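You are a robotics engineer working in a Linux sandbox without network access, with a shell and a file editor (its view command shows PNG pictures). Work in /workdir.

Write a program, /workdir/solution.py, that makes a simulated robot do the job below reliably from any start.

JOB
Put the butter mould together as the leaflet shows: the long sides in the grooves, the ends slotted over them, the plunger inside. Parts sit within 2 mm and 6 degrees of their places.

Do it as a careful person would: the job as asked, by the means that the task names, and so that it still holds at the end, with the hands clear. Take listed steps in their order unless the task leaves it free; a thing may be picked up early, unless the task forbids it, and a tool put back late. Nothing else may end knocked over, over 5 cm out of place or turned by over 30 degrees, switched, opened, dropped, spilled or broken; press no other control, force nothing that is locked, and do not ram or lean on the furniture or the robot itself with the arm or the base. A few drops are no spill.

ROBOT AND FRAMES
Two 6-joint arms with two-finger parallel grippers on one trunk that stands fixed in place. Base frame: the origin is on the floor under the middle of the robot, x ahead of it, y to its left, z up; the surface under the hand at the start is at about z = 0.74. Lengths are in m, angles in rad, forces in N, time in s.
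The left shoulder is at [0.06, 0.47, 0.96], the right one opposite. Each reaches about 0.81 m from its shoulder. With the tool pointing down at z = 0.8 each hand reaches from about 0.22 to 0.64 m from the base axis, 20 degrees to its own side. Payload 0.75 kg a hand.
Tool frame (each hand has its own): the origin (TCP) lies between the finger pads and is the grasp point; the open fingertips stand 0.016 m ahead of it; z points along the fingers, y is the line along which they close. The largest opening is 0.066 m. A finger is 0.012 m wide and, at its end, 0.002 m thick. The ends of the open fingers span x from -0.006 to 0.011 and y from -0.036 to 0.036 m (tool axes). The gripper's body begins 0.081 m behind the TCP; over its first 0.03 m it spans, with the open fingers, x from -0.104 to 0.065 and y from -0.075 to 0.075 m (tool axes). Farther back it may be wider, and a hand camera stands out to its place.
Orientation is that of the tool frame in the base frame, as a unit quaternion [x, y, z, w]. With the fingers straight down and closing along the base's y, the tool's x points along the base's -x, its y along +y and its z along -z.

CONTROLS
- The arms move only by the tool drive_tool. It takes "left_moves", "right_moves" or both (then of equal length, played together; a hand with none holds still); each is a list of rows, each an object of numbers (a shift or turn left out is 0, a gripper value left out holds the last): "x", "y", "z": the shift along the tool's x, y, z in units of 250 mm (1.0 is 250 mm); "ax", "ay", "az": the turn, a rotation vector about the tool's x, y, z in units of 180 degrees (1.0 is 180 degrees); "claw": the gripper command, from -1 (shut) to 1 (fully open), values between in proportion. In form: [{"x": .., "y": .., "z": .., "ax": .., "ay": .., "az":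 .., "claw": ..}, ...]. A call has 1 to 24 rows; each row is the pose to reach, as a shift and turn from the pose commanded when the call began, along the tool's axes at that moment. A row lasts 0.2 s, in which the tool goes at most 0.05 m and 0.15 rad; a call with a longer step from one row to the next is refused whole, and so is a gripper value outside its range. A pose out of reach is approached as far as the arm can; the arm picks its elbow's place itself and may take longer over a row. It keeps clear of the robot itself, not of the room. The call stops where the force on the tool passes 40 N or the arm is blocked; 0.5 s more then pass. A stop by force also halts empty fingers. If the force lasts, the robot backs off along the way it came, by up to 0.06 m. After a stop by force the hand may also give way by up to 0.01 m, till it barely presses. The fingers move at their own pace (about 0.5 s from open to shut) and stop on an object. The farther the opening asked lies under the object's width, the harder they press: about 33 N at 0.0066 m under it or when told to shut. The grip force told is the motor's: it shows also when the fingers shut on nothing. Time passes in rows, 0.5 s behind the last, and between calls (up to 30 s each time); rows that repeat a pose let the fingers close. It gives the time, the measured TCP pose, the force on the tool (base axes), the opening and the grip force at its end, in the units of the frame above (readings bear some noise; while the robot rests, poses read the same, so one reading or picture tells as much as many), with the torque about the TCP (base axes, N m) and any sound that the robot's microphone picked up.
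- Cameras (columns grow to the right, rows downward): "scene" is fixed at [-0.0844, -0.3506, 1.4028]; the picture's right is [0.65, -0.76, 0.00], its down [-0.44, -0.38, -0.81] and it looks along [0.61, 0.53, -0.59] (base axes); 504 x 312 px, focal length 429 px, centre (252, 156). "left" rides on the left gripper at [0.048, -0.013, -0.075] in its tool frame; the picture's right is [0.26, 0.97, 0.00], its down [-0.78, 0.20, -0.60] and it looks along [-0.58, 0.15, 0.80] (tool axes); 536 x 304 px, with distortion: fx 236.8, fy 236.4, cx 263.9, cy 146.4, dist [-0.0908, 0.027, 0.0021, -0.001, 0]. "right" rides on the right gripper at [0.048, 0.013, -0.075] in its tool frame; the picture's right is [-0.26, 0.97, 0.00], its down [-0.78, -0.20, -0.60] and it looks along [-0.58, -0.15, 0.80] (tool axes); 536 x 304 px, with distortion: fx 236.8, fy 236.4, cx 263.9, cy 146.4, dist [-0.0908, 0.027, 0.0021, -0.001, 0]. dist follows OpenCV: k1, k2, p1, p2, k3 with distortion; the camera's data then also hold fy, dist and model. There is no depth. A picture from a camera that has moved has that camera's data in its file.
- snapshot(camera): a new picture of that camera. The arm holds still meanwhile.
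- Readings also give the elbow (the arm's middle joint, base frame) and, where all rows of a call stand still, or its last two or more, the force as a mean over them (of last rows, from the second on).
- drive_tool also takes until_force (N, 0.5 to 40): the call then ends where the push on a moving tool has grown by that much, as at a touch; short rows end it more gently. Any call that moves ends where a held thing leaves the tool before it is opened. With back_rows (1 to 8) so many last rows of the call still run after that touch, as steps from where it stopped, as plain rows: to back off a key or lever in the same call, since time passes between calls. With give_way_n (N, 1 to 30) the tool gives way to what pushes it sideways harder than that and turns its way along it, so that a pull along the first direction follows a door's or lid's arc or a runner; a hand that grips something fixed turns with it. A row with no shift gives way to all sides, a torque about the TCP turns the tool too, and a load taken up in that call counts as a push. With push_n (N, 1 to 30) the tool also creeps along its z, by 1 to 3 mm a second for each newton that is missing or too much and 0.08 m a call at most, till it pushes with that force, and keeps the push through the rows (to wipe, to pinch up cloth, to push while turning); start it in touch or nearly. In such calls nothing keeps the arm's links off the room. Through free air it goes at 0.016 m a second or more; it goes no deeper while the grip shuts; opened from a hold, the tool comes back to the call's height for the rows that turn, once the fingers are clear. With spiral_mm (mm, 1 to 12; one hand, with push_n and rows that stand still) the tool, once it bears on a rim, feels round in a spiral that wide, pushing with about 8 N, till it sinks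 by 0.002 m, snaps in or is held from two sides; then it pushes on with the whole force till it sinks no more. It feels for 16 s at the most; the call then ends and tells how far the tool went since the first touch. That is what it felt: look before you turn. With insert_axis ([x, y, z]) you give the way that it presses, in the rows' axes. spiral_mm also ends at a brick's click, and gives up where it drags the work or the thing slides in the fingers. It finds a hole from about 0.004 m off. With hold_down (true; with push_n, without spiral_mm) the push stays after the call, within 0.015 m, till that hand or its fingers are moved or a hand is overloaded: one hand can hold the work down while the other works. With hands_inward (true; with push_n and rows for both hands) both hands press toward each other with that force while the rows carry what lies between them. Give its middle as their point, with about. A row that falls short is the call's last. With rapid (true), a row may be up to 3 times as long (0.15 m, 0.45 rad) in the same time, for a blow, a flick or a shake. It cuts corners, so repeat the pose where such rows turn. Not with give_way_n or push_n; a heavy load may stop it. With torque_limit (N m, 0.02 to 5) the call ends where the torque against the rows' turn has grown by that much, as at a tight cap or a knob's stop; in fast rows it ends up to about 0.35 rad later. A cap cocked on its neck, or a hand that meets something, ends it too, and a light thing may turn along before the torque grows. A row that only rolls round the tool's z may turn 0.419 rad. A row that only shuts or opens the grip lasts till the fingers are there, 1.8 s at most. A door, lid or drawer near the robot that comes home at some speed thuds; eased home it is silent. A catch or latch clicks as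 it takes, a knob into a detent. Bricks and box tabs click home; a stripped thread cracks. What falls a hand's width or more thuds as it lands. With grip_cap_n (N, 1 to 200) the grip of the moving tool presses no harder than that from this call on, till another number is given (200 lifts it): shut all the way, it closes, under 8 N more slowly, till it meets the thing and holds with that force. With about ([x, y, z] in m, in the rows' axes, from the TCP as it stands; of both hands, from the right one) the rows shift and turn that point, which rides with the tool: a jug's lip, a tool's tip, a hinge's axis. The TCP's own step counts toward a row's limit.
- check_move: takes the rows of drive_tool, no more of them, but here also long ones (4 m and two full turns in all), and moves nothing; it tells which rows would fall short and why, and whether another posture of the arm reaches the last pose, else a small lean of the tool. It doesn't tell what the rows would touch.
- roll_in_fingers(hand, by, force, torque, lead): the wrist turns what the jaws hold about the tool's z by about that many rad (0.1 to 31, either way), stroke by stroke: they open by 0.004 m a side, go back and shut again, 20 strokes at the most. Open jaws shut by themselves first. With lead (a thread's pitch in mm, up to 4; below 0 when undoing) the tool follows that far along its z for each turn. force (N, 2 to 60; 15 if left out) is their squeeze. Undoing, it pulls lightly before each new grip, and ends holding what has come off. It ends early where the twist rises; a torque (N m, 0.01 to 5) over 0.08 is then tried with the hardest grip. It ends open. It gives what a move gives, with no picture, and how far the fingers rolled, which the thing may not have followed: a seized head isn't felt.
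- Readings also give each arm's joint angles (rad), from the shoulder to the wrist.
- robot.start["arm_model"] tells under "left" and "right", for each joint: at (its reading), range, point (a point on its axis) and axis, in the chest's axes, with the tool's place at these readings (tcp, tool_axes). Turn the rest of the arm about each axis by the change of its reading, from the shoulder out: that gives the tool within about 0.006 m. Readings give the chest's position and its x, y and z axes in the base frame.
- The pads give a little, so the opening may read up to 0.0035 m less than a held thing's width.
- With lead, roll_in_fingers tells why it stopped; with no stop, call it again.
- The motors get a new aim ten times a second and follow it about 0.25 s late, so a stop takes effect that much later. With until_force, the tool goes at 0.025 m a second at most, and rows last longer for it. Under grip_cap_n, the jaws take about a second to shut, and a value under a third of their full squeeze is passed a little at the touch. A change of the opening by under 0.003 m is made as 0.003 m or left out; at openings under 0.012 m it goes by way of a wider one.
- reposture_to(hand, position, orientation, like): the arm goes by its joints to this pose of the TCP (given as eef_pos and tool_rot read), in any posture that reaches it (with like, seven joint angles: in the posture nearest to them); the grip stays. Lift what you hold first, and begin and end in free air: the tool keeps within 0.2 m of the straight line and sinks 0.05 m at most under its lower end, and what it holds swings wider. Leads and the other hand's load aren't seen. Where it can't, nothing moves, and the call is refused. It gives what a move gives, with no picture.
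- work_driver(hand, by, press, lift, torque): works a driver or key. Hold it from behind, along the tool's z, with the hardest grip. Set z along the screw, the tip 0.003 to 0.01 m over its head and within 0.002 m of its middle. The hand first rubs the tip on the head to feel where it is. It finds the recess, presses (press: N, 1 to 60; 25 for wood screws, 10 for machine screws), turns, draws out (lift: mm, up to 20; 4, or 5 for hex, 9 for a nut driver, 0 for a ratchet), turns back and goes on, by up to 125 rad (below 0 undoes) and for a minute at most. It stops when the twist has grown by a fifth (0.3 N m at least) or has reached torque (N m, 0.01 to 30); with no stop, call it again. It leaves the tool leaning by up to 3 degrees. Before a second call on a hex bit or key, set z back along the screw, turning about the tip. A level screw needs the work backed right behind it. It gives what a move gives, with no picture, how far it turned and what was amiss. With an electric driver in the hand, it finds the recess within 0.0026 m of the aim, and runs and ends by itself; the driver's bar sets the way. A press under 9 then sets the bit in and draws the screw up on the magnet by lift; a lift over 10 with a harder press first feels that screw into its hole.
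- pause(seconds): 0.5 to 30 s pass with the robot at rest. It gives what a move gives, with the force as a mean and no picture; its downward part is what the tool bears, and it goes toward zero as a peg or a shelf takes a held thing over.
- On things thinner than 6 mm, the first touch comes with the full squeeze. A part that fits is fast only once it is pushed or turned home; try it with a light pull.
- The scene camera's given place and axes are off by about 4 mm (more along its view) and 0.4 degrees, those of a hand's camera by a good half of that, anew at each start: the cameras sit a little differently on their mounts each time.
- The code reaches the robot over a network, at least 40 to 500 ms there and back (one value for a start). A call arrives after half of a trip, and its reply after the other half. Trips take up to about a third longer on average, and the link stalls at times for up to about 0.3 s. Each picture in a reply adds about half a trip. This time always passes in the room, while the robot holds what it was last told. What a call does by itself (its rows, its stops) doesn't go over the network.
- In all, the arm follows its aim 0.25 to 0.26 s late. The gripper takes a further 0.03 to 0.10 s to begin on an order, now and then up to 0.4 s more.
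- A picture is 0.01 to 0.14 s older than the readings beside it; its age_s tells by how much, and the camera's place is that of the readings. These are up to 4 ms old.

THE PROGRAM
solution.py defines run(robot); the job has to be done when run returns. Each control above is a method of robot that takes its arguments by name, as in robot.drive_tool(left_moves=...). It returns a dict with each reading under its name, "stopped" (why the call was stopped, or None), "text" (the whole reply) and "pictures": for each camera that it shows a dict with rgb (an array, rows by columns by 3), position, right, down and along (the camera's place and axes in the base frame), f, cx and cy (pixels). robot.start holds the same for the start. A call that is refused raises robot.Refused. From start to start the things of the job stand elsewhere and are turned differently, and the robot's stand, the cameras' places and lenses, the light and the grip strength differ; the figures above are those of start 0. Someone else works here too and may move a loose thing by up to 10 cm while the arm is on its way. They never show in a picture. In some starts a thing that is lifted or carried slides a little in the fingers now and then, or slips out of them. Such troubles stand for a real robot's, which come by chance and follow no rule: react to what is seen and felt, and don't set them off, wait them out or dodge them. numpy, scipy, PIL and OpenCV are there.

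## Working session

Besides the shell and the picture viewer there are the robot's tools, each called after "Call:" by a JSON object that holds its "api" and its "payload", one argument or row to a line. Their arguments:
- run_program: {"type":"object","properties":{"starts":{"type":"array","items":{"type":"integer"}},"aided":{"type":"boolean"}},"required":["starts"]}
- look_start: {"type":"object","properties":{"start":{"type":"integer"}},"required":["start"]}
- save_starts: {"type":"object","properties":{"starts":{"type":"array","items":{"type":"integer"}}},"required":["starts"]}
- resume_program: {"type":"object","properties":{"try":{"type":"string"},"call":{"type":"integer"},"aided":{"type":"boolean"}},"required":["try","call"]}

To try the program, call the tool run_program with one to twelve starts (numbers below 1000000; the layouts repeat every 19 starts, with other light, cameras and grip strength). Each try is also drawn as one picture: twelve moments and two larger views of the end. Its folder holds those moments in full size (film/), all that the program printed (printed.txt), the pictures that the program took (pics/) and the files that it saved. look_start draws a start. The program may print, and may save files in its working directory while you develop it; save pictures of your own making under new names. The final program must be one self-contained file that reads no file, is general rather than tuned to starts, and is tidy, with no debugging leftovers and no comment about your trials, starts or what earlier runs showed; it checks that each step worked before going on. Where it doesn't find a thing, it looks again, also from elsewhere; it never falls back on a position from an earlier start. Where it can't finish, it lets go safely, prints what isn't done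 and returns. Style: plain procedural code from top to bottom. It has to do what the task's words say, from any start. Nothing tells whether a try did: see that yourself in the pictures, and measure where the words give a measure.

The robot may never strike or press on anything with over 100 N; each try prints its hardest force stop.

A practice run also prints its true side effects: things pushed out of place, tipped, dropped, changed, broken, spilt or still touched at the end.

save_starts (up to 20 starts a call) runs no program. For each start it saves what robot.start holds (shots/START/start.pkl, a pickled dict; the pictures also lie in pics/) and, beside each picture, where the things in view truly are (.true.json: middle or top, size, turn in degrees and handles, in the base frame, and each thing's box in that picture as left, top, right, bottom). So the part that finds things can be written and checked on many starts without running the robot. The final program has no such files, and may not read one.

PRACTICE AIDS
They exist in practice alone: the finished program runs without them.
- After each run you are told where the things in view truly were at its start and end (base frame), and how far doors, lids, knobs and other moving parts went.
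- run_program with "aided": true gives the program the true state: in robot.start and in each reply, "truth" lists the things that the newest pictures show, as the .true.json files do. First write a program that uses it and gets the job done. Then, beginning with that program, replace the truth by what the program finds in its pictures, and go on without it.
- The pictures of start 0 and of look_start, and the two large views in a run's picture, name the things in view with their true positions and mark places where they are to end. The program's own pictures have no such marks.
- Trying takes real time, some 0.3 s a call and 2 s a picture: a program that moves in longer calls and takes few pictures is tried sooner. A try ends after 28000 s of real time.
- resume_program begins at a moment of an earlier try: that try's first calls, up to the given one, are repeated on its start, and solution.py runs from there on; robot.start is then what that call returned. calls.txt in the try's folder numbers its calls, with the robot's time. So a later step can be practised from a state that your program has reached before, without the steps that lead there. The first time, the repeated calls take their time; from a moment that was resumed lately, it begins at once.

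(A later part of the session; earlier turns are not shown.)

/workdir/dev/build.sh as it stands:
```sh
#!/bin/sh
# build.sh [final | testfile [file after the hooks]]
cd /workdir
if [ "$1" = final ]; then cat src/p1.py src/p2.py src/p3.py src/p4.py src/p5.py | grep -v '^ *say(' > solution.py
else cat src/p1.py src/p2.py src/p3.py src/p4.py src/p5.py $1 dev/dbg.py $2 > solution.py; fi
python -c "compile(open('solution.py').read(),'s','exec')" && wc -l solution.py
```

```bash
cd /workdir && grep -n "def close_in" -A48 src/p3.py src/p4.py | head -90; for d in runs/070_*; do echo $d $(grep -c CLOSE $d/dbg.txt) $(grep CLOSE $d/dbg.txt | awk '{for(i=1;i<=NF;i++) if($i ~ /^\[/){print $(i-1); break}}' | sort -n | tail -1); done
```

```text
src/p4.py:97:def close_in(cell, arm, name, grip, opening, sideways=1.5 * MM):
src/p4.py-98-    """Brings the open hand to the grip on a thing, measuring the thing again on the way. A fallen part is known
src/p4.py-99-    less well at first, and the fingers may hide it in the end. Fingertips that are held up go less deep."""
src/p4.py-100-    planned, astray = pose_of(cell, name), cell["things"][name]["astray"]
src/p4.py-101-    travel(arm, planned @ grip @ shift(z=-65 * MM), opening)
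src/p4.py-102-    for attempt in range(12):
src/p4.py-103-        seen = sight(cell, arm, take_view(cell, arm), name) or (astray and attempt > 0)
src/p4.py-104-        if not seen or apart(pose_of(cell, name), planned)[0] > (20 if astray else 12) * MM:
src/p4.py-105-            raise RuntimeError(f"the {name} has moved")
src/p4.py-106-        off = to_vector(inv(pose_of(cell, name) @ grip) @ true_tool(arm)) / (1 + 0.1 * attempt)
src/p4.py-107-        say("CLOSE", name, attempt, fmt(inv(pose_of(cell, name) @ grip) @ true_tool(arm)))
src/p4.py-108-        if norm(off[:3]) < 2 * MM and abs(off[1]) < sideways and norm(off[3:]) < 1.2 * DEG:
src/p4.py-109-            return
src/p4.py-110-        if attempt > 1 and off[2] < -2.5 * MM:
src/p4.py-111-            if attempt > 3:
src/p4.py-112-                break
src/p4.py-113-            grip = grip @ shift(z=max(off[2] - 2.5 * MM, -9 * MM))
src/p4.py-114-            arm["trim"] = arm["miss"] = np.zeros(6)
src/p4.py-115-        target = pose_of(cell, name) @ grip
src/p4.py-116-        settle(arm, target, -60 * MM * target[:3, 2], 0.5)
src/p4.py-117-    raise RuntimeError(f"the hand didn't get to its place at the {name}")
src/p4.py-118-
src/p4.py-119-
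src/p4.py-120-def shut_on(arm, name, width):
src/p4.py-121-    opening = arm["opening"]
src/p4.py-122-    set_fingers(arm, 0)
src/p4.py-123-    if abs(arm["opening"] - width) > 4.5 * MM:
src/p4.py-124-        set_fingers(arm, min(opening, WIDEST))
src/p4.py-125-        raise RuntimeError(f"the fingers missed the {name}")
src/p4.py-126-
src/p4.py-127-
src/p4.py-128-def let_go(arm, opening):
src/p4.py-129-    relax(arm)
src/p4.py-130-    set_fingers(arm, opening)
src/p4.py-131-    move(arm, true_tool(arm, "goal") @ shift(z=-55 * MM), step=10 * MM)
src/p4.py-132-
src/p4.py-133-
src/p4.py-134-def holds(arm):
src/p4.py-135-    return arm["opening"] > 5 * MM
src/p4.py-136-
src/p4.py-137-
src/p4.py-138-def view_with(cell, arm, name):
src/p4.py-139-    """A view from the hand that should be holding the part."""
src/p4.py-140-    if not holds(arm):
src/p4.py-141-        raise RuntimeError(f"the {name} isn't in the fingers")
src/p4.py-142-    return take_view(cell, arm)
src/p4.py-143-
src/p4.py-144-
src/p4.py-145-def check_hold(cell, arm, view, name, fresh=False):
runs/070_start230 22 3
runs/070_start536 29 3
runs/070_start542 18 3
runs/070_start601 18 2
runs/070_start604 26 3
runs/070_start607 20 2
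runs/070_start610 20 2
runs/070_start611 47 4
```

```bash
cd /workdir && dev/build.sh final && python dev/style.py; wc solution.py; cp solution.py dev/final_071.py; cp -r src dev/src_071; diff dev/final_063.py dev/final_071.py
```

```text
2048 solution.py
unused ['run'] dups []
undefined set()
  2048  13464 100434 solution.py
196c196
< FINGERTIP = 16 * MM
---
> FINGERTIP, PAD_GIVE = 16 * MM, 0.8 * MM
253a254
>             "glare": ((rgb[..., 1] > 250) & (table[1] > 185)).astype(np.float32),
293c294,295
<     """How far the camera sits off its given place, across its view, from where the fingertips show."""
---
>     """How far the camera sits off its given place, from where the open fingertips show and how far apart."""
>     opening += 2 * PAD_GIVE
301c303
<         return 3 * (norm(offset) / MM) ** 2 + dark[rim & grow(mask, 7) & ~mask].sum() - dark[rim & mask].sum()
---
>         return 3 * norm(offset / scale) ** 2 + dark[rim & grow(mask, 7) & ~mask].sum() - dark[rim & mask].sum()
303,305c305,308
<     best = np.zeros(2)
<     for step, count in ((MM, 6), (0.25 * MM, 3)):
<         best = min((best + step * (np.array(cell) - count) for cell in np.ndindex((2 * count + 1,) * 2)), key=misfit)
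---
>     best, scale = np.zeros(3), np.array([1, 1, 2]) * MM
>     for step, count in ((1.5, 4), (0.7, 2), (0.25, 2)):
>         cells = product(range(-count, count + 1), repeat=3)
>         best = min((best + step * scale * cell for cell in cells), key=misfit)
405c408,410
<     strength = np.where(change.any(1)[:, None], signed, norm(slope, axis=2))
---
>     # Glare takes the colour out of an edge, so any change counts there.
>     coloured = change.any(1) & ~profile(view["glare"]).any(1)
>     strength = np.where(coloured[:, None], signed, norm(slope, axis=2))
614,615c619,620
<     errors[MOUNT][:2] = find_camera_offset(make_view(picture), mount, opening)
<     spread = spread_of([2.5 * DEG] * 6, PLAY_SPREAD, [0.8 * MM, 0.8 * MM, 2 * MM], [0.25 * DEG] * 3, [1] * 6)
---
>     errors[MOUNT][:3] = find_camera_offset(make_view(picture), mount, opening)
>     spread = spread_of([2.5 * DEG] * 6, PLAY_SPREAD, [0.8 * MM, 0.8 * MM, 1.2 * MM], [0.25 * DEG] * 3, [1] * 6)
802,803c807,809
<     """Gives up on a thing that doesn't show as expected: first on what stood on it, the next time on itself."""
<     for part in things_on(cell, name) or [name]:
---
>     """Gives up on a thing that doesn't show as expected: first on the uppermost parts on it, last on itself."""
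>     feet = {part: cell["things"][part]["pose"][2, 3] for part in things_on(cell, name)}
>     for part in [part for part in feet if feet[part] > max(feet.values()) - 3 * MM] or [name]:
1260c1266
<     less well at first, and the fingers may hide it in the end."""
---
>     less well at first, and the fingers may hide it in the end. Fingertips that are held up go less deep."""
1267,1268c1273
<         target = pose_of(cell, name) @ grip
<         off = to_vector(inv(target) @ true_tool(arm)) / (1 + 0.1 * attempt)
---
>         off = to_vector(inv(pose_of(cell, name) @ grip) @ true_tool(arm)) / (1 + 0.1 * attempt)
1270a1276,1281
>         if attempt > 1 and off[2] < -2.5 * MM:
>             if attempt > 3:
>                 break
>             grip = grip @ shift(z=max(off[2] - 2.5 * MM, -9 * MM))
>             arm["trim"] = arm["miss"] = np.zeros(6)
>         target = pose_of(cell, name) @ grip
1510c1521,1522
<     """Notes how far a board has slid along its slot. One that leans in there counts as fallen."""
---
>     """Notes how far a board has slid along its slot. One that leans in there counts as fallen; the block may have
>     been measured to suit its foot or its top."""
1512c1524,1525
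<     slides = [shift(x * MM) @ turn("x", roll * DEG) for x in range(-18, 19, 6) for roll in (0, -8, 8, -13, 13)]
---
>     slides = [shift(x * MM, 0, z) @ turn("x", roll * DEG) @ shift(z=-z)
>               for x, roll, z in product(range(-18, 19, 6), (0, -8, 8, -13, 13), (0, 45 * MM))]
2028c2041
<     done = persist(cell, assemble, 16)
---
>     done = persist(cell, assemble, 20)
```

Call:
{"api": "run_program", "payload": {
  "starts": [612,613,614,615,616,617,618,619,620,621,622,623],
  "aided": false
}}

```text
start 612: the program ran to its end; ended at 772 s after 358 calls; force stops 0; side effects: none; picture: runs/071_start612/film.png
truly, at the start (base frame, m): butter mould base middle [0.506, 0.12, 0.751], turned -179.0 degrees; long mould side middle [0.567, 0.561, 0.778], turned -13.0 degrees; short mould end middle [0.606, -0.138, 0.774], turned -13.0 degrees; long mould side middle [0.555, 0.506, 0.778], turned -13.0 degrees; short mould end middle [0.594, -0.193, 0.774], turned -13.0 degrees; butter mould plunger middle [0.609, 0.353, 0.783], turned -101.0 degrees; draining block middle [0.561, 0.534, 0.75], turned -103.0 degrees; draining block middle [0.6, -0.166, 0.75], turned -103.0 degrees
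truly, at the end (base frame, m): butter mould base middle [0.462, 0.156, 0.751], turned -179.0 degrees; long mould side middle [0.463, 0.123, 0.785], turned 1.0 degrees; short mould end middle [0.407, 0.155, 0.788], turned -89.0 degrees; long mould side middle [0.462, 0.189, 0.785], turned 1.0 degrees; short mould end middle [0.518, 0.157, 0.789], turned -89.0 degrees; butter mould plunger middle [0.462, 0.156, 0.805], turned -179.0 degrees; draining block middle [0.561, 0.533, 0.75], turned -102.0 degrees
Trouble: the left arm was stopped: stopped in row 5 (left hand): the held thing left the tool; the commanded pose is now the measured one
Trouble: the plunger has moved
The mould is together.

start 613: the program ran to its end; ended at 513 s after 290 calls; force stops 0; side effects: none; picture: runs/071_start613/film.png
truly, at the start (base frame, m): butter mould base middle [0.536, 0.156, 0.751], turned -108.0 degrees; long mould side middle [0.557, 0.538, 0.778], turned 29.0 degrees; short mould end middle [0.603, -0.221, 0.774], turned -13.0 degrees; long mould side middle [0.584, 0.489, 0.778], turned 29.0 degrees; short mould end middle [0.591, -0.276, 0.774], turned -13.0 degrees; butter mould plunger middle [0.535, 0.386, 0.783], turned 3.0 degrees; draining block middle [0.597, -0.249, 0.75], turned -103.0 degrees
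truly, at the end (base frame, m): butter mould base middle [0.503, 0.176, 0.751], turned -107.0 degrees; long mould side middle [0.471, 0.186, 0.785], turned -107.0 degrees; short mould end middle [0.485, 0.123, 0.788], turned 162.0 degrees; long mould side middle [0.534, 0.166, 0.785], turned -108.0 degrees; short mould end middle [0.519, 0.229, 0.788], turned 162.0 degrees; butter mould plunger middle [0.502, 0.176, 0.805], turned 73.0 degrees; new flame crown middle [0.55, -0.48, 0.747], turned -90.0 degrees; knurled brass nut middle [0.51, -0.6, 0.746], turned -90.0 degrees; burnt flame crown middle [0.51, -0.69, 0.747], turned -90.0 degrees; draining block middle [0.596, -0.251, 0.75], turned -103.0 degrees; pan support middle [0.65, -0.61, 0.759], turned -90.0 degrees; enamel burner cap middle [0.69, -0.47, 0.744], turned -90.0 degrees
The mould is together.

start 614: the program ran to its end; ended at 714 s after 328 calls; force stops 0; side effects: none; picture: runs/071_start614/film.png
truly, at the start (base frame, m): butter mould base middle [0.525, 0.199, 0.751], turned -125.0 degrees; long mould side middle [0.45, 0.672, 0.778], turned -27.0 degrees; short mould end middle [0.459, 0.014, 0.774], turned -7.0 degrees; long mould side middle [0.424, 0.622, 0.778], turned -27.0 degrees; short mould end middle [0.453, -0.041, 0.774], turned -7.0 degrees; butter mould plunger middle [0.483, 0.459, 0.783], turned 157.0 degrees; draining block middle [0.456, -0.013, 0.75], turned -97.0 degrees; new flame crown middle [0.5, -0.33, 0.747], turned -90.0 degrees
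truly, at the end (base frame, m): butter mould base middle [0.525, 0.199, 0.751], turned -125.0 degrees; long mould side middle [0.552, 0.18, 0.785], turned 55.0 degrees; short mould end middle [0.493, 0.154, 0.788], turned -35.0 degrees; long mould side middle [0.497, 0.218, 0.785], turned 55.0 degrees; short mould end middle [0.556, 0.244, 0.788], turned 145.0 degrees; butter mould plunger middle [0.524, 0.2, 0.805], turned -125.0 degrees; knurled brass nut middle [0.46, -0.45, 0.746], turned -90.0 degrees; burnt flame crown middle [0.46, -0.54, 0.747], turned -90.0 degrees; new flame crown middle [0.5, -0.33, 0.747], turned -90.0 degrees; pan support middle [0.6, -0.46, 0.759], turned -90.0 degrees; enamel burner cap middle [0.64, -0.32, 0.744], turned -90.0 degrees
Trouble: the plunger has moved
Trouble: the left arm was stopped: stopped in row 7 (left hand): the held thing left the tool; the commanded pose is now the measured one
The mould is together.

start 615: the program ran to its end; ended at 550 s after 328 calls; force stops 0; side effects: none; picture: runs/071_start615/film.png
truly, at the start (base frame, m): butter mould base middle [0.492, 0.083, 0.751], turned -16.0 degrees; long mould side middle [0.585, 0.498, 0.778], turned 39.0 degrees; short mould end middle [0.561, -0.131, 0.774], turned -7.0 degrees; long mould side middle [0.62, 0.455, 0.778], turned 39.0 degrees; short mould end middle [0.554, -0.187, 0.774], turned -7.0 degrees; butter mould plunger middle [0.511, 0.23, 0.783], turned -9.0 degrees; burnt flame crown middle [0.51, -0.69, 0.747], turned -90.0 degrees
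truly, at the end (base frame, m): butter mould base middle [0.434, 0.135, 0.751], turned -15.0 degrees; long mould side middle [0.442, 0.167, 0.785], turned -15.0 degrees; short mould end middle [0.38, 0.15, 0.789], turned -105.0 degrees; long mould side middle [0.424, 0.104, 0.785], turned -15.0 degrees; short mould end middle [0.486, 0.121, 0.788], turned -105.0 degrees; butter mould plunger middle [0.434, 0.135, 0.805], turned -15.0 degrees; new flame crown middle [0.55, -0.48, 0.747], turned -90.0 degrees; knurled brass nut middle [0.51, -0.6, 0.746], turned -90.0 degrees; burnt flame crown middle [0.51, -0.69, 0.747], turned -90.0 degrees; pan support middle [0.65, -0.61, 0.759], turned -90.0 degrees; enamel burner cap middle [0.69, -0.47, 0.744], turned -90.0 degrees
Trouble: the plunger has moved
The mould is together.

start 616: the program ran to its end; ended at 518 s after 300 calls; force stops 0; side effects: none; picture: runs/071_start616/film.png
truly, at the start (base frame, m): butter mould base middle [0.484, 0.12, 0.751], turned -153.0 degrees; long mould side middle [0.539, 0.702, 0.778], turned -17.0 degrees; short mould end middle [0.618, -0.075, 0.774], turned -2.0 degrees; long mould side middle [0.522, 0.648, 0.778], turned -17.0 degrees; short mould end middle [0.616, -0.131, 0.774], turned -2.0 degrees; butter mould plunger middle [0.458, 0.489, 0.783], turned 179.0 degrees; new flame crown middle [0.5, -0.33, 0.747], turned -90.0 degrees; draining block middle [0.617, -0.103, 0.75], turned -92.0 degrees; draining block middle [0.531, 0.675, 0.75], turned -107.0 degrees; enamel burner cap middle [0.64, -0.32, 0.744], turned -90.0 degrees; knurled brass nut middle [0.46, -0.45, 0.746], turned -90.0 degrees; pan support middle [0.6, -0.46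, 0.759], turned -90.0 degrees; burnt flame crown middle [0.46, -0.54, 0.747], turned -90.0 degrees
truly, at the end (base frame, m): butter mould base middle [0.471, 0.129, 0.751], turned -153.0 degrees; long mould side middle [0.486, 0.1, 0.785], turned 27.0 degrees; short mould end middle [0.422, 0.104, 0.788], turned 117.0 degrees; long mould side middle [0.455, 0.159, 0.785], turned 27.0 degrees; short mould end middle [0.52, 0.155, 0.788], turned 118.0 degrees; butter mould plunger middle [0.47, 0.129, 0.805], turned 27.0 degrees; knurled brass nut middle [0.46, -0.45, 0.746], turned -90.0 degrees; burnt flame crown middle [0.46, -0.54, 0.747], turned -90.0 degrees; new flame crown middle [0.5, -0.33, 0.747], turned -90.0 degrees; pan support middle [0.6, -0.46, 0.759], turned -90.0 degrees; enamel burner cap middle [0.64, -0.32, 0.744], turned -90.0 degrees
The mould is together.

start 617: the program ran to its end; ended at 744 s after 414 calls; force stops 0; side effects: none; picture: runs/071_start617/film.png
truly, at the start (base frame, m): butter mould base middle [0.489, 0.155, 0.751], turned 54.0 degrees; long mould side middle [0.425, 0.592, 0.778], turned 20.0 degrees; short mould end middle [0.537, -0.049, 0.774], turned -24.0 degrees; long mould side middle [0.444, 0.539, 0.778], turned 20.0 degrees; short mould end middle [0.515, -0.101, 0.774], turned -24.0 degrees; butter mould plunger middle [0.519, 0.343, 0.783], turned 169.0 degrees; draining block middle [0.526, -0.075, 0.75], turned -114.0 degrees; leaflet middle [0.752, 0.222, 0.873], turned -92.0 degrees; draining block middle [0.434, 0.565, 0.75], turned -70.0 degrees
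truly, at the end (base frame, m): butter mould base middle [0.485, 0.158, 0.751], turned 55.0 degrees; long mould side middle [0.458, 0.178, 0.785], turned -125.0 degrees; short mould end middle [0.453, 0.114, 0.788], turned -35.0 degrees; long mould side middle [0.512, 0.139, 0.785], turned -125.0 degrees; short mould end middle [0.516, 0.204, 0.788], turned 145.0 degrees; butter mould plunger middle [0.485, 0.159, 0.805], turned -125.0 degrees; knurled brass nut middle [0.46, -0.45, 0.746], turned -90.0 degrees; burnt flame crown middle [0.46, -0.54, 0.747], turned -90.0 degrees; new flame crown middle [0.5, -0.33, 0.747], turned -90.0 degrees; pan support middle [0.6, -0.46, 0.759], turned -90.0 degrees; enamel burner cap middle [0.64, -0.32, 0.744], turned -90.0 degrees
The mould is together.

start 618: the program ran to its end; ended at 649 s after 324 calls; force stops 0; side effects: none; picture: runs/071_start618/film.png
truly, at the start (base frame, m): butter mould base middle [0.496, 0.063, 0.751], turned -146.0 degrees; long mould side middle [0.527, 0.551, 0.778], turned -23.0 degrees; short mould end middle [0.567, -0.191, 0.774], turned 27.0 degrees; long mould side middle [0.505, 0.5, 0.778], turned -23.0 degrees; short mould end middle [0.593, -0.24, 0.774], turned 27.0 degrees; butter mould plunger middle [0.535, 0.374, 0.783], turned -118.0 degrees; draining block middle [0.58, -0.215, 0.75], turned -63.0 degrees; new flame crown middle [0.5, -0.43, 0.747], turned -90.0 degrees
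truly, at the end (base frame, m): butter mould base middle [0.447, 0.108, 0.751], turned -146.0 degrees; long mould side middle [0.465, 0.08, 0.785], turned 34.0 degrees; short mould end middle [0.401, 0.077, 0.788], turned 124.0 degrees; long mould side middle [0.428, 0.135, 0.785], turned 34.0 degrees; short mould end middle [0.492, 0.138, 0.788], turned 124.0 degrees; butter mould plunger middle [0.446, 0.108, 0.805], turned -146.0 degrees; knurled brass nut middle [0.46, -0.55, 0.746], turned -90.0 degrees; new flame crown middle [0.5, -0.43, 0.747], turned -90.0 degrees; burnt flame crown middle [0.46, -0.64, 0.747], turned -90.0 degrees; pan support middle [0.6, -0.56, 0.759], turned -90.0 degrees; enamel burner cap middle [0.64, -0.42, 0.744], turned -90.0 degrees; draining block middle [0.58, -0.215, 0.75], turned -63.0 degrees
The mould is together.

start 619: the program ran to its end; ended at 601 s after 343 calls; force stops 0; side effects: none; picture: runs/071_start619/film.png
truly, at the start (base frame, m): butter mould base middle [0.52, 0.123, 0.751], turned -150.0 degrees; long mould side middle [0.534, 0.541, 0.778], turned 15.0 degrees; short mould end middle [0.631, -0.07, 0.774], turned -24.0 degrees; long mould side middle [0.549, 0.487, 0.778], turned 15.0 degrees; short mould end middle [0.608, -0.121, 0.774], turned -24.0 degrees; butter mould plunger middle [0.549, 0.365, 0.783], turned 3.0 degrees; draining block middle [0.62, -0.096, 0.75], turned -114.0 degrees
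truly, at the end (base frame, m): butter mould base middle [0.481, 0.152, 0.751], turned -149.0 degrees; long mould side middle [0.465, 0.181, 0.785], turned 31.0 degrees; short mould end middle [0.434, 0.124, 0.788], turned 121.0 degrees; long mould side middle [0.498, 0.124, 0.785], turned 31.0 degrees; short mould end middle [0.529, 0.18, 0.788], turned 121.0 degrees; butter mould plunger middle [0.482, 0.152, 0.805], turned 31.0 degrees; knurled brass nut middle [0.46, -0.55, 0.746], turned -90.0 degrees; new flame crown middle [0.5, -0.43, 0.747], turned -90.0 degrees; burnt flame crown middle [0.46, -0.64, 0.747], turned -90.0 degrees; pan support middle [0.6, -0.56, 0.759], turned -90.0 degrees; enamel burner cap middle [0.64, -0.42, 0.744], turned -90.0 degrees
The mould is together.

start 620: the program ran to its end; ended at 609 s after 308 calls; force stops 0; side effects: none; picture: runs/071_start620/film.png
truly, at the start (base frame, m): butter mould base middle [0.52, 0.154, 0.751], turned 99.0 degrees; long mould side middle [0.473, 0.693, 0.778], turned 6.0 degrees; short mould end middle [0.478, -0.038, 0.774], turned 7.0 degrees; long mould side middle [0.48, 0.637, 0.778], turned 6.0 degrees; short mould end middle [0.484, -0.094, 0.774], turned 7.0 degrees; butter mould plunger middle [0.515, 0.467, 0.783], turned -138.0 degrees; draining block middle [0.481, -0.066, 0.75], turned -83.0 degrees; new flame crown middle [0.5, -0.33, 0.747], turned -90.0 degrees; enamel burner cap middle [0.64, -0.32, 0.744], turned -90.0 degrees; knurled brass nut middle [0.46, -0.45, 0.746], turned -90.0 degrees
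truly, at the end (base frame, m): butter mould base middle [0.471, 0.188, 0.751], turned 99.0 degrees; long mould side middle [0.438, 0.182, 0.785], turned -81.0 degrees; short mould end middle [0.461, 0.242, 0.789], turned -171.0 degrees; long mould side middle [0.503, 0.193, 0.785], turned -81.0 degrees; short mould end middle [0.479, 0.133, 0.788], turned -171.0 degrees; butter mould plunger middle [0.47, 0.187, 0.805], turned -81.0 degrees; knurled brass nut middle [0.46, -0.45, 0.746], turned -90.0 degrees; burnt flame crown middle [0.46, -0.54, 0.747], turned -90.0 degrees; new flame crown middle [0.5, -0.33, 0.747], turned -90.0 degrees; pan support middle [0.6, -0.46, 0.759], turned -90.0 degrees; enamel burner cap middle [0.64, -0.32, 0.744], turned -90.0 degrees
The mould is together.

start 621: the program ran to its end; ended at 459 s after 280 calls; force stops 0; side effects: none; picture: runs/071_start621/film.png
truly, at the start (base frame, m): butter mould base middle [0.511, 0.136, 0.751], turned 108.0 degrees; long mould side middle [0.57, 0.561, 0.778], turned 3.0 degrees; short mould end middle [0.421, -0.092, 0.774], turned 20.0 degrees; long mould side middle [0.573, 0.505, 0.778], turned 3.0 degrees; short mould end middle [0.44, -0.144, 0.774], turned 20.0 degrees; butter mould plunger middle [0.521, 0.329, 0.783], turned -73.0 degrees; draining block middle [0.431, -0.118, 0.75], turned -70.0 degrees; new flame crown middle [0.5, -0.43, 0.747], turned -90.0 degrees
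truly, at the end (base frame, m): butter mould base middle [0.442, 0.134, 0.751], turned 108.0 degrees; long mould side middle [0.41, 0.123, 0.785], turned -72.0 degrees; short mould end middle [0.424, 0.186, 0.788], turned -162.0 degrees; long mould side middle [0.473, 0.143, 0.785], turned -72.0 degrees; short mould end middle [0.458, 0.08, 0.789], turned -162.0 degrees; butter mould plunger middle [0.442, 0.133, 0.805], turned -72.0 degrees; knurled brass nut middle [0.46, -0.55, 0.746], turned -90.0 degrees; new flame crown middle [0.5, -0.43, 0.747], turned -90.0 degrees; burnt flame crown middle [0.46, -0.64, 0.747], turned -90.0 degrees; pan support middle [0.6, -0.56, 0.759], turned -90.0 degrees; enamel burner cap middle [0.64, -0.42, 0.744], turned -90.0 degrees; draining block middle [0.431, -0.119, 0.75], turned -69.0 degrees
The mould is together.

start 622: the program ran to its end; ended at 682 s after 339 calls; force stops 0; side effects: none; picture: runs/071_start622/film.png
truly, at the start (base frame, m): butter mould base middle [0.543, 0.162, 0.751], turned 131.0 degrees; long mould side middle [0.606, 0.509, 0.778], turned -20.0 degrees; short mould end middle [0.587, -0.151, 0.774], turned -10.0 degrees; long mould side middle [0.587, 0.456, 0.778], turned -20.0 degrees; short mould end middle [0.578, -0.207, 0.774], turned -10.0 degrees; butter mould plunger middle [0.626, 0.355, 0.783], turned 26.0 degrees; draining block middle [0.582, -0.179, 0.75], turned -100.0 degrees; draining block middle [0.597, 0.482, 0.75], turned -110.0 degrees; new flame crown middle [0.55, -0.38, 0.747], turned -90.0 degrees
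truly, at the end (base frame, m): butter mould base middle [0.48, 0.202, 0.751], turned 131.0 degrees; long mould side middle [0.455, 0.18, 0.785], turned -49.0 degrees; short mould end middle [0.443, 0.244, 0.789], turned -139.0 degrees; long mould side middle [0.504, 0.224, 0.785], turned -49.0 degrees; short mould end middle [0.516, 0.16, 0.788], turned -139.0 degrees; butter mould plunger middle [0.479, 0.202, 0.805], turned 131.0 degrees; knurled brass nut middle [0.51, -0.5, 0.746], turned -90.0 degrees; burnt flame crown middle [0.51, -0.59, 0.747], turned -90.0 degrees; new flame crown middle [0.55, -0.38, 0.747], turned -90.0 degrees; pan support middle [0.65, -0.51, 0.759], turned -90.0 degrees
The mould is together.

start 623: the program ran to its end; ended at 958 s after 471 calls; force stops 0; side effects: none; picture: runs/071_start623/film.png
truly, at the start (base frame, m): butter mould base middle [0.423, 0.073, 0.751], turned -113.0 degrees; long mould side middle [0.706, 0.482, 0.778], turned -38.0 degrees; short mould end middle [0.654, -0.253, 0.774], turned -27.0 degrees; long mould side middle [0.671, 0.438, 0.778], turned -38.0 degrees; short mould end middle [0.629, -0.303, 0.774], turned -27.0 degrees; butter mould plunger middle [0.58, 0.298, 0.783], turned 8.0 degrees; draining block middle [0.641, -0.278, 0.75], turned -117.0 degrees
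truly, at the end (base frame, m): butter mould base middle [0.434, 0.118, 0.751], turned -114.0 degrees; long mould side middle [0.464, 0.104, 0.785], turned -114.0 degrees; short mould end middle [0.411, 0.066, 0.788], turned 156.0 degrees; long mould side middle [0.403, 0.13, 0.785], turned -114.0 degrees; short mould end middle [0.455, 0.168, 0.788], turned 156.0 degrees; butter mould plunger middle [0.434, 0.118, 0.805], turned 66.0 degrees; draining block middle [0.686, 0.458, 0.75], turned -129.0 degrees
Trouble: the long 1 can't be put in with this grip
Trouble: the right arm was stopped: stopped in row 2 (right hand): the held thing left the tool; the commanded pose is now the measured one
Trouble: the left arm was stopped: stopped in row 11 (left hand): the held thing left the tool; the commanded pose is now the measured one
Trouble: the end 2 can't be put in with this grip
The mould is together.
```

```bash
cd /workdir; cat dev/t_end.py; head -3 dev/end063.txt; cat dev/t_last.py
```

```text
"t_end.py file : rows 'start bx by yaw | x y z yaw of long, end, long, end, plunger'"
import sys, numpy as np
for l in open(sys.argv[1]):
    v=np.array(l.replace('|',' ').split(),float); s,b,yaw=int(v[0]),v[1:3],np.radians(v[3]); P=v[4:].reshape(5,4)
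    R=np.array([[np.cos(yaw),-np.sin(yaw)],[np.sin(yaw),np.cos(yaw)]]); out=[];worst=0
    for k,p in zip('lelep',P):
        d=(p[:2]-b)@R
        d-= {'l':[0,33.1*np.sign(d[1])],'e':[55*np.sign(d[0]),0],'p':[0,0]}[k]
        dz=p[2]-{'l':785,'e':788.3,'p':805}[k]; a=(p[3]-v[3]-90*(k=='e')+90)%180-90
        out.append('%s %.1f (z%+.1f %+.0fdeg)'%(k,np.hypot(*d),dz,a)); worst=max(worst,np.linalg.norm([*d,dz]))
    print(s,'worst %.1f |'%worst,'  '.join(out))
600 477 159 -153 | 461 188 785 27 | 428 134 788 118 | 492 130 785 27 | 526 184 789 117 | 477 159 805 27
601 480 183 100 | 447 178 785 -80 | 469 238 788 -170 | 512 189 785 -80 | 489 129 788 -170 | 479 184 805 -80
602 438 133 108 | 407 122 785 -72 | 421 184 788 -162 | 470 142 785 -72 | 455 80 788 -162 | 438 131 805 -72
"t_last.py run start : re-measure the finished mould in the last inspection's two pictures"
import sys,json,glob
from PIL import Image
exec(''.join(l for i in (1,2,3,4,5) for l in open('/workdir/src/p%d.py'%i) if not l.strip().startswith('say(')))
np.set_printoptions(linewidth=200,suppress=True,precision=1)
run=sys.argv[1]
for l in open('/workdir/dev/end%s.txt'%run):
    v=np.array(l.replace('|',' ').split(),float); s=int(v[0])
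    if len(sys.argv)>2 and str(s) not in sys.argv[2:]: continue
    B=on_table(v[1]*MM,v[2]*MM,v[3]*DEG); d='/workdir/runs/%s_start%d/pics/'%(run,s)
    cell={"things":make_things(),"arms":{}}; cell["things"]["base"]["pose"]=B
    names=["long 1","long 2","end 1","end 2","plunger"]; places=PLACES["long"]+PLACES["end"]+PLACES["plunger"]
    for n,p in zip(names,places): cell["things"][n].update(on="base",pose=p)
    shape=shape_of(cell,"base"); sights=[]
    for f in sorted(glob.glob(d+'*_left.json'))[-2:]:
        pic=json.load(open(f)); pic["rgb"]=np.array(Image.open(f[:-4]+'png').convert('RGB')); view=make_view(pic); cam=camera_pose(pic)
        mount=shift(.048,-.013,-.075); mount[:3,:3]=Rotation.from_matrix(np.array([[.26,.97,0],[-.78,.2,-.6],[-.58,.15,.8]]).T).as_matrix()
        hide_fingers(view,inv(mount),WIDEST,8)
        near=search_near(view,cam,colour_evidence(view,[]),shape,B,np.arange(-12,13,2)*DEG,50)[1]
        fit={"pose":inv(cam)@near}
        for _ in range(3): fit=fit_edges(view,shape,fit["pose"],spread_of([10*MM]*3,[4*DEG]*3),[])
        spread = spread_of(MM, MM, 0.1 * MM, 0.05 * DEG, 0.05 * DEG, DEG)
        sights.append((view,fit_edges(view,base_shape([]),fit["pose"],spread,parts_seen(cell,fit["pose"]),(4,4,3,2.5))["pose"],fit["match"]))
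    out=[]
    for _ in range(2):
        out=[]
        for n,p in zip(names,places):
            score,pose=fit_fitted(cell,[x[:2] for x in sights],n,p); m=shift(*middle_of(SHAPES[cell["things"][n]["kind"]]))
            o=(pose@m-p@m)[:2,3]; cell["things"][n]["pose"]=shift(*o)@p
            o=o-B[0,:2]*INSPECTION_BIAS
            out.append('%s %.1f%s'%(n[0],norm(o)/MM,o/MM))
    print(s,'m%.2f'%min(x[2] for x in sights),' '.join(out))
```

```bash
cd /workdir && cat > dev/end071.txt <<'E'
612 462 156 -179 | 463 123 785 1 | 407 155 788 -89 | 462 189 785 1 | 518 157 789 -89 | 462 156 805 -179
613 503 176 -107 | 471 186 785 -107 | 485 123 788 162 | 534 166 785 -108 | 519 229 788 162 | 502 176 805 73
614 525 199 -125 | 552 180 785 55 | 493 154 788 -35 | 497 218 785 55 | 556 244 788 145 | 524 200 805 -125
615 434 135 -15 | 442 167 785 -15 | 380 150 789 -105 | 424 104 785 -15 | 486 121 788 -105 | 434 135 805 -15
616 471 129 -153 | 486 100 785 27 | 422 104 788 117 | 455 159 785 27 | 520 155 788 118 | 470 129 805 27
617 485 158 55 | 458 178 785 -125 | 453 114 788 -35 | 512 139 785 -125 | 516 204 788 145 | 485 159 805 -125
618 447 108 -146 | 465 80 785 34 | 401 77 788 124 | 428 135 785 34 | 492 138 788 124 | 446 108 805 -146
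619 481 152 -149 | 465 181 785 31 | 434 124 788 121 | 498 124 785 31 | 529 180 788 121 | 482 152 805 31
620 471 188 99 | 438 182 785 -81 | 461 242 789 -171 | 503 193 785 -81 | 479 133 788 -171 | 470 187 805 -81
621 442 134 108 | 410 123 785 -72 | 424 186 788 -162 | 473 143 785 -72 | 458 80 789 -162 | 442 133 805 -72
622 480 202 131 | 455 180 785 -49 | 443 244 789 -139 | 504 224 785 -49 | 516 160 788 -139 | 479 202 805 131
623 434 118 -114 | 464 104 785 -114 | 411 66 788 156 | 403 130 785 -114 | 455 168 788 156 | 434 118 805 66
E
python dev/t_end.py dev/end071.txt; timeout 550 python dev/t_last.py 071; ls runs/071_start623 runs/071_start623/film
```

```text
612 worst 1.2 | l 0.4 (z+0.0 +0deg)  e 0.0 (z-0.3 +0deg)  l 0.6 (z+0.0 +0deg)  e 1.0 (z+0.7 +0deg)  p 0.0 (z+0.0 +0deg)
613 worst 2.0 | l 0.5 (z+0.0 +0deg)  e 2.0 (z-0.3 -1deg)  l 0.7 (z+0.0 -1deg)  e 0.4 (z-0.3 -1deg)  p 1.0 (z+0.0 +0deg)
614 worst 1.4 | l 0.1 (z+0.0 +0deg)  e 0.5 (z-0.3 +0deg)  l 0.9 (z+0.0 +0deg)  e 0.5 (z-0.3 +0deg)  p 1.4 (z+0.0 +0deg)
615 worst 1.7 | l 0.6 (z+0.0 +0deg)  e 1.2 (z+0.7 +0deg)  l 1.7 (z+0.0 +0deg)  e 1.2 (z-0.3 +0deg)  p 0.0 (z+0.0 +0deg)
616 worst 1.1 | l 0.5 (z+0.0 +0deg)  e 0.0 (z-0.3 +0deg)  l 1.1 (z+0.0 +0deg)  e 1.0 (z-0.3 +1deg)  p 1.0 (z+0.0 +0deg)
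617 worst 1.2 | l 1.0 (z+0.0 +0deg)  e 1.1 (z-0.3 +0deg)  l 0.1 (z+0.0 +0deg)  e 1.1 (z-0.3 +0deg)  p 1.0 (z+0.0 +0deg)
618 worst 1.0 | l 0.8 (z+0.0 +0deg)  e 0.5 (z-0.3 +0deg)  l 0.7 (z+0.0 +0deg)  e 1.0 (z-0.3 +0deg)  p 1.0 (z+0.0 +0deg)
619 worst 1.2 | l 1.2 (z+0.0 +0deg)  e 0.4 (z-0.3 +0deg)  l 0.4 (z+0.0 +0deg)  e 0.9 (z-0.3 +0deg)  p 1.0 (z+0.0 +0deg)
620 worst 1.6 | l 0.9 (z+0.0 +0deg)  e 1.4 (z+0.7 +0deg)  l 0.7 (z+0.0 +0deg)  e 0.9 (z-0.3 +0deg)  p 1.4 (z+0.0 +0deg)
621 worst 2.1 | l 0.9 (z+0.0 +0deg)  e 1.1 (z-0.3 +0deg)  l 1.3 (z+0.0 +0deg)  e 2.0 (z+0.7 +0deg)  p 1.0 (z+0.0 +0deg)
622 worst 1.3 | l 0.3 (z+0.0 +0deg)  e 1.0 (z+0.7 +0deg)  l 1.0 (z+0.0 +0deg)  e 0.5 (z-0.3 +0deg)  p 1.0 (z+0.0 +0deg)
623 worst 1.9 | l 0.6 (z+0.0 +0deg)  e 1.9 (z-0.3 +0deg)  l 1.6 (z+0.0 +0deg)  e 1.4 (z-0.3 +0deg)  p 0.0 (z+0.0 +0deg)
612 m0.89 l 0.4[ 0.3 -0.3] l 0.3[ 0.3 -0.1] e 0.8[ 0.5 -0.6] e 0.7[-0.5 -0.5] p 0.3[0.2 0.1]
613 m0.96 l 0.6[ 0.4 -0.4] l 0.4[ 0.  -0.3] e 0.9[ 0.3 -0.8] e 0.8[-0.2 -0.8] p 0.9[-0.2 -0.9]
614 m0.90 l 0.3[-0.2 -0.2] l 0.1[0.1 0.1] e 0.5[ 0.1 -0.5] e 0.6[ 0.3 -0.5] p 0.6[-0.4 -0.5]
615 m0.93 l 0.4[-0.4  0.2] l 0.8[-0.8  0.2] e 0.5[-0.4  0.3] e 0.8[-0.8  0.3] p 0.6[0.6 0.1]
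616 m0.97 l 0.5[ 0.4 -0.3] l 0.5[ 0.5 -0.1] e 0.7[-0.7 -0.2] e 0.7[ 0.5 -0.4] p 1.0[0.9 0.4]
617 m0.92 l 0.5[-0.5 -0. ] l 1.2[-1.1  0.5] e 1.1[-0.9  0.7] e 0.8[-0.5  0.7] p 0.6[-0.3  0.5]
618 m0.89 l 1.2[ 1.2 -0.2] l 0.8[ 0.7 -0.4] e 0.6[ 0.2 -0.5] e 0.7[ 0.6 -0.4] p 0.8[ 0.7 -0.2]
619 m0.97 l 0.6[ 0.5 -0.3] l 0.2[ 0.2 -0.2] e 0.3[-0.2 -0.2] e 0.3[0.3 0.1] p 0.6[-0.6  0.2]
620 m0.97 l 0.4[-0.3  0.3] l 0.3[0.1 0.3] e 0.9[0.  0.9] e 0.1[0.  0.1] p 0.9[0.  0.9]
621 m0.94 l 0.3[0.2 0.2] l 0.4[-0.3  0.2] e 0.8[0.3 0.8] e 0.8[-0.2  0.8] p 0.3[ 0.2 -0.2]
622 m0.92 l 0.8[0.5 0.6] l 0.6[0.3 0.5] e 1.0[0.7 0.7] e 1.3[-0.1  1.3] p 0.9[0.6 0.7]
623 m0.97 l 0.4[ 0.  -0.4] l 0.3[ 0.  -0.3] e 0.8[ 0.4 -0.6] e 0.9[-0.1 -0.9] p 0.6[-0.6 -0.1]
runs/071_start623:
calls.txt
film
film.png
pics
printed.txt
solution.py

runs/071_start623/film:
00_0s.png
01_29s.png
02_67s.png
03_101s.png
04_147s.png
05_195s.png
06_278s.png
07_351s.png
08_520s.png
09_665s.png
10_872s.png
11_958s.png
```

View /workdir/runs/071_start623/film.png

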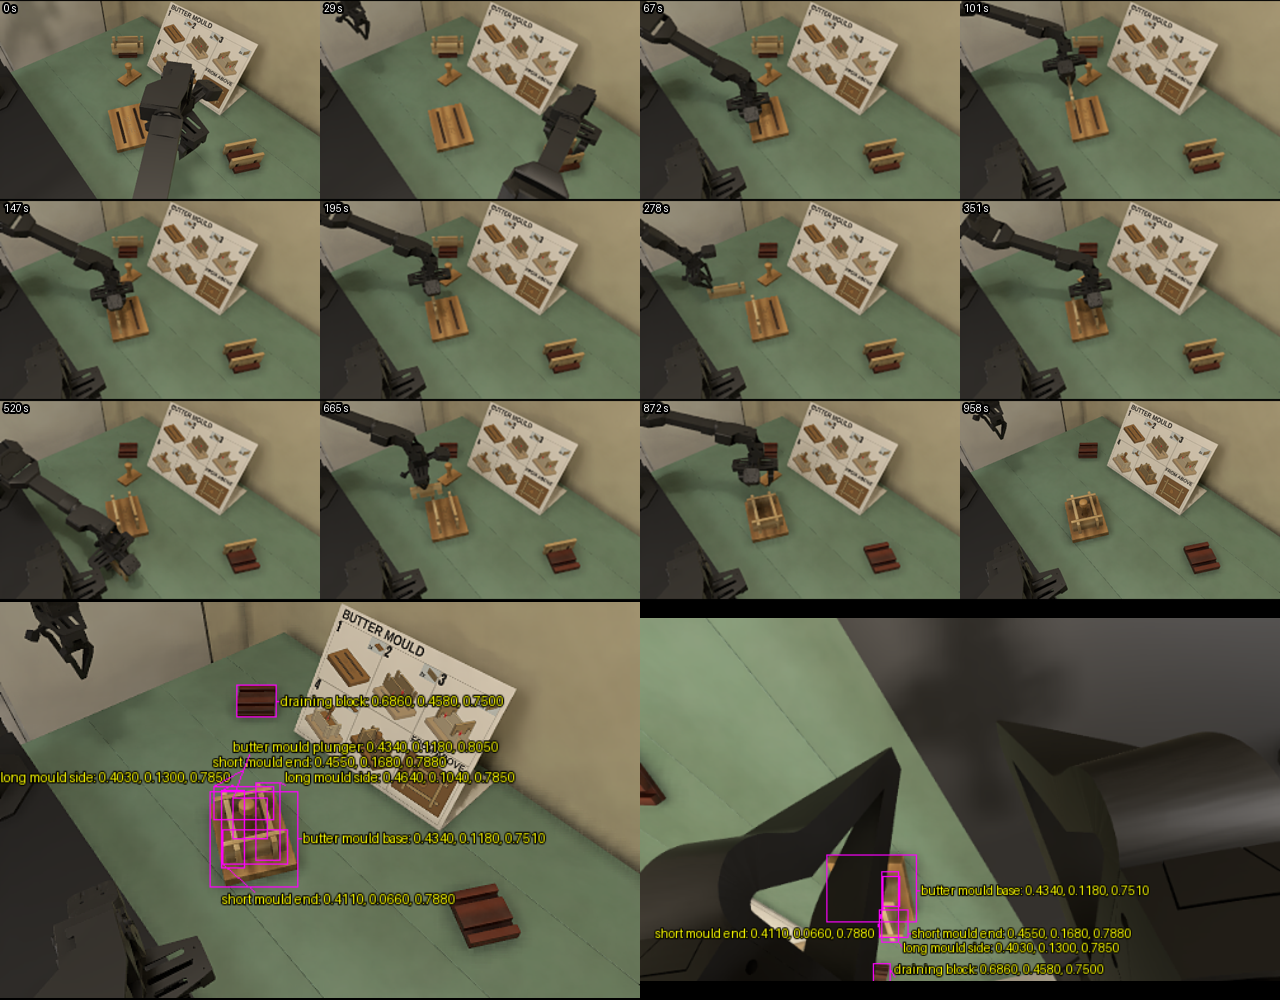

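```bash
cd /workdir && cat > dev/t_round.py <<'E'
"t_round.py file : what the rounded true positions allow for each part's offset (uniform over the rounding cells, parts kept in their grooves/slots)"
import sys, numpy as np
rng=np.random.default_rng(0); N=400000
for l in open(sys.argv[1]):
    v=np.array(l.replace('|',' ').split(),float); s=int(v[0]); P=v[4:].reshape(5,4)
    U=lambda *sh: rng.uniform(-.5,.5,sh)
    b=v[1:3]+U(N,2); yaw=np.radians(v[3]+U(N)); c,sn=np.cos(yaw),np.sin(yaw); ok=np.ones(N,bool); D=[]
    for k,p in zip('lelep',P):
        d=p[:2]+U(N,2)-b; d=np.stack([d[:,0]*c+d[:,1]*sn,-d[:,0]*sn+d[:,1]*c],1)
        if k=='l': d[:,1]-=33.1*np.sign(d[:,1]); ok&=abs(d[:,1])<1.0
        if k=='e': d[:,0]-=55*np.sign(d[:,0])
        D.append(np.hypot(*d.T))
    w=np.max(D,0)[ok]; print(s,'worst part: min %.1f median %.1f 95%% %.1f  share over 2 mm %.2f'%(w.min(),np.median(w),np.percentile(w,95),(w>2).mean()))
E
python dev/t_round.py dev/end071.txt; for s in 612 614 615 623; do echo == $s; grep -n -i "left the tool" runs/071_start$s/calls.txt | cut -c1-220; done; sed -n 1,5p runs/071_start612/calls.txt | cut -c1-250; cat dev/pm.py
```

```text
612 worst part: min 0.2 median 1.2 95% 1.8  share over 2 mm 0.01
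613 worst part: min 0.6 median 1.9 95% 2.7  share over 2 mm 0.45
614 worst part: min 0.3 median 1.4 95% 2.0  share over 2 mm 0.05
615 worst part: min 0.4 median 1.8 95% 2.4  share over 2 mm 0.29
616 worst part: min 0.3 median 1.3 95% 1.8  share over 2 mm 0.01
617 worst part: min 0.4 median 1.5 95% 2.0  share over 2 mm 0.07
618 worst part: min 0.3 median 1.3 95% 1.8  share over 2 mm 0.01
619 worst part: min 0.2 median 1.4 95% 2.0  share over 2 mm 0.06
620 worst part: min 0.4 median 1.6 95% 2.2  share over 2 mm 0.14
621 worst part: min 0.7 median 1.9 95% 2.6  share over 2 mm 0.41
622 worst part: min 0.4 median 1.4 95% 1.9  share over 2 mm 0.02
623 worst part: min 0.7 median 2.1 95% 2.6  share over 2 mm 0.55
== 612
== 614
== 615
== 623
1 7.2 s drive_tool
2 8.3 s reposture_to
3 12.1 s drive_tool
4 13.1 s reposture_to
5 13.4 s snapshot
"pm.py run call_from call_to -> picture numbers of the snapshots in between"
import sys,glob,os
d='/workdir/runs/'+sys.argv[1]
calls=[int(l.split()[0]) for l in open(d+'/calls.txt') if l.split() and l.split()[-1].endswith('snapshot')]
pics=sorted((int(os.path.basename(f).split('_')[0]),os.path.basename(f)) for f in glob.glob(d+'/pics/*.png'))
pics=[p for p in pics if p[0]>0]
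pauses=[int(l.split()[0]) for l in open(d+'/calls.txt') if 'pause' in l]
print(len(calls),len(pics),'pauses',pauses)
print(' '.join('%d:%s'%(c,p[1][:-4]) for c,p in zip(calls,pics) if int(sys.argv[2])<=c<=int(sys.argv[3])))
```

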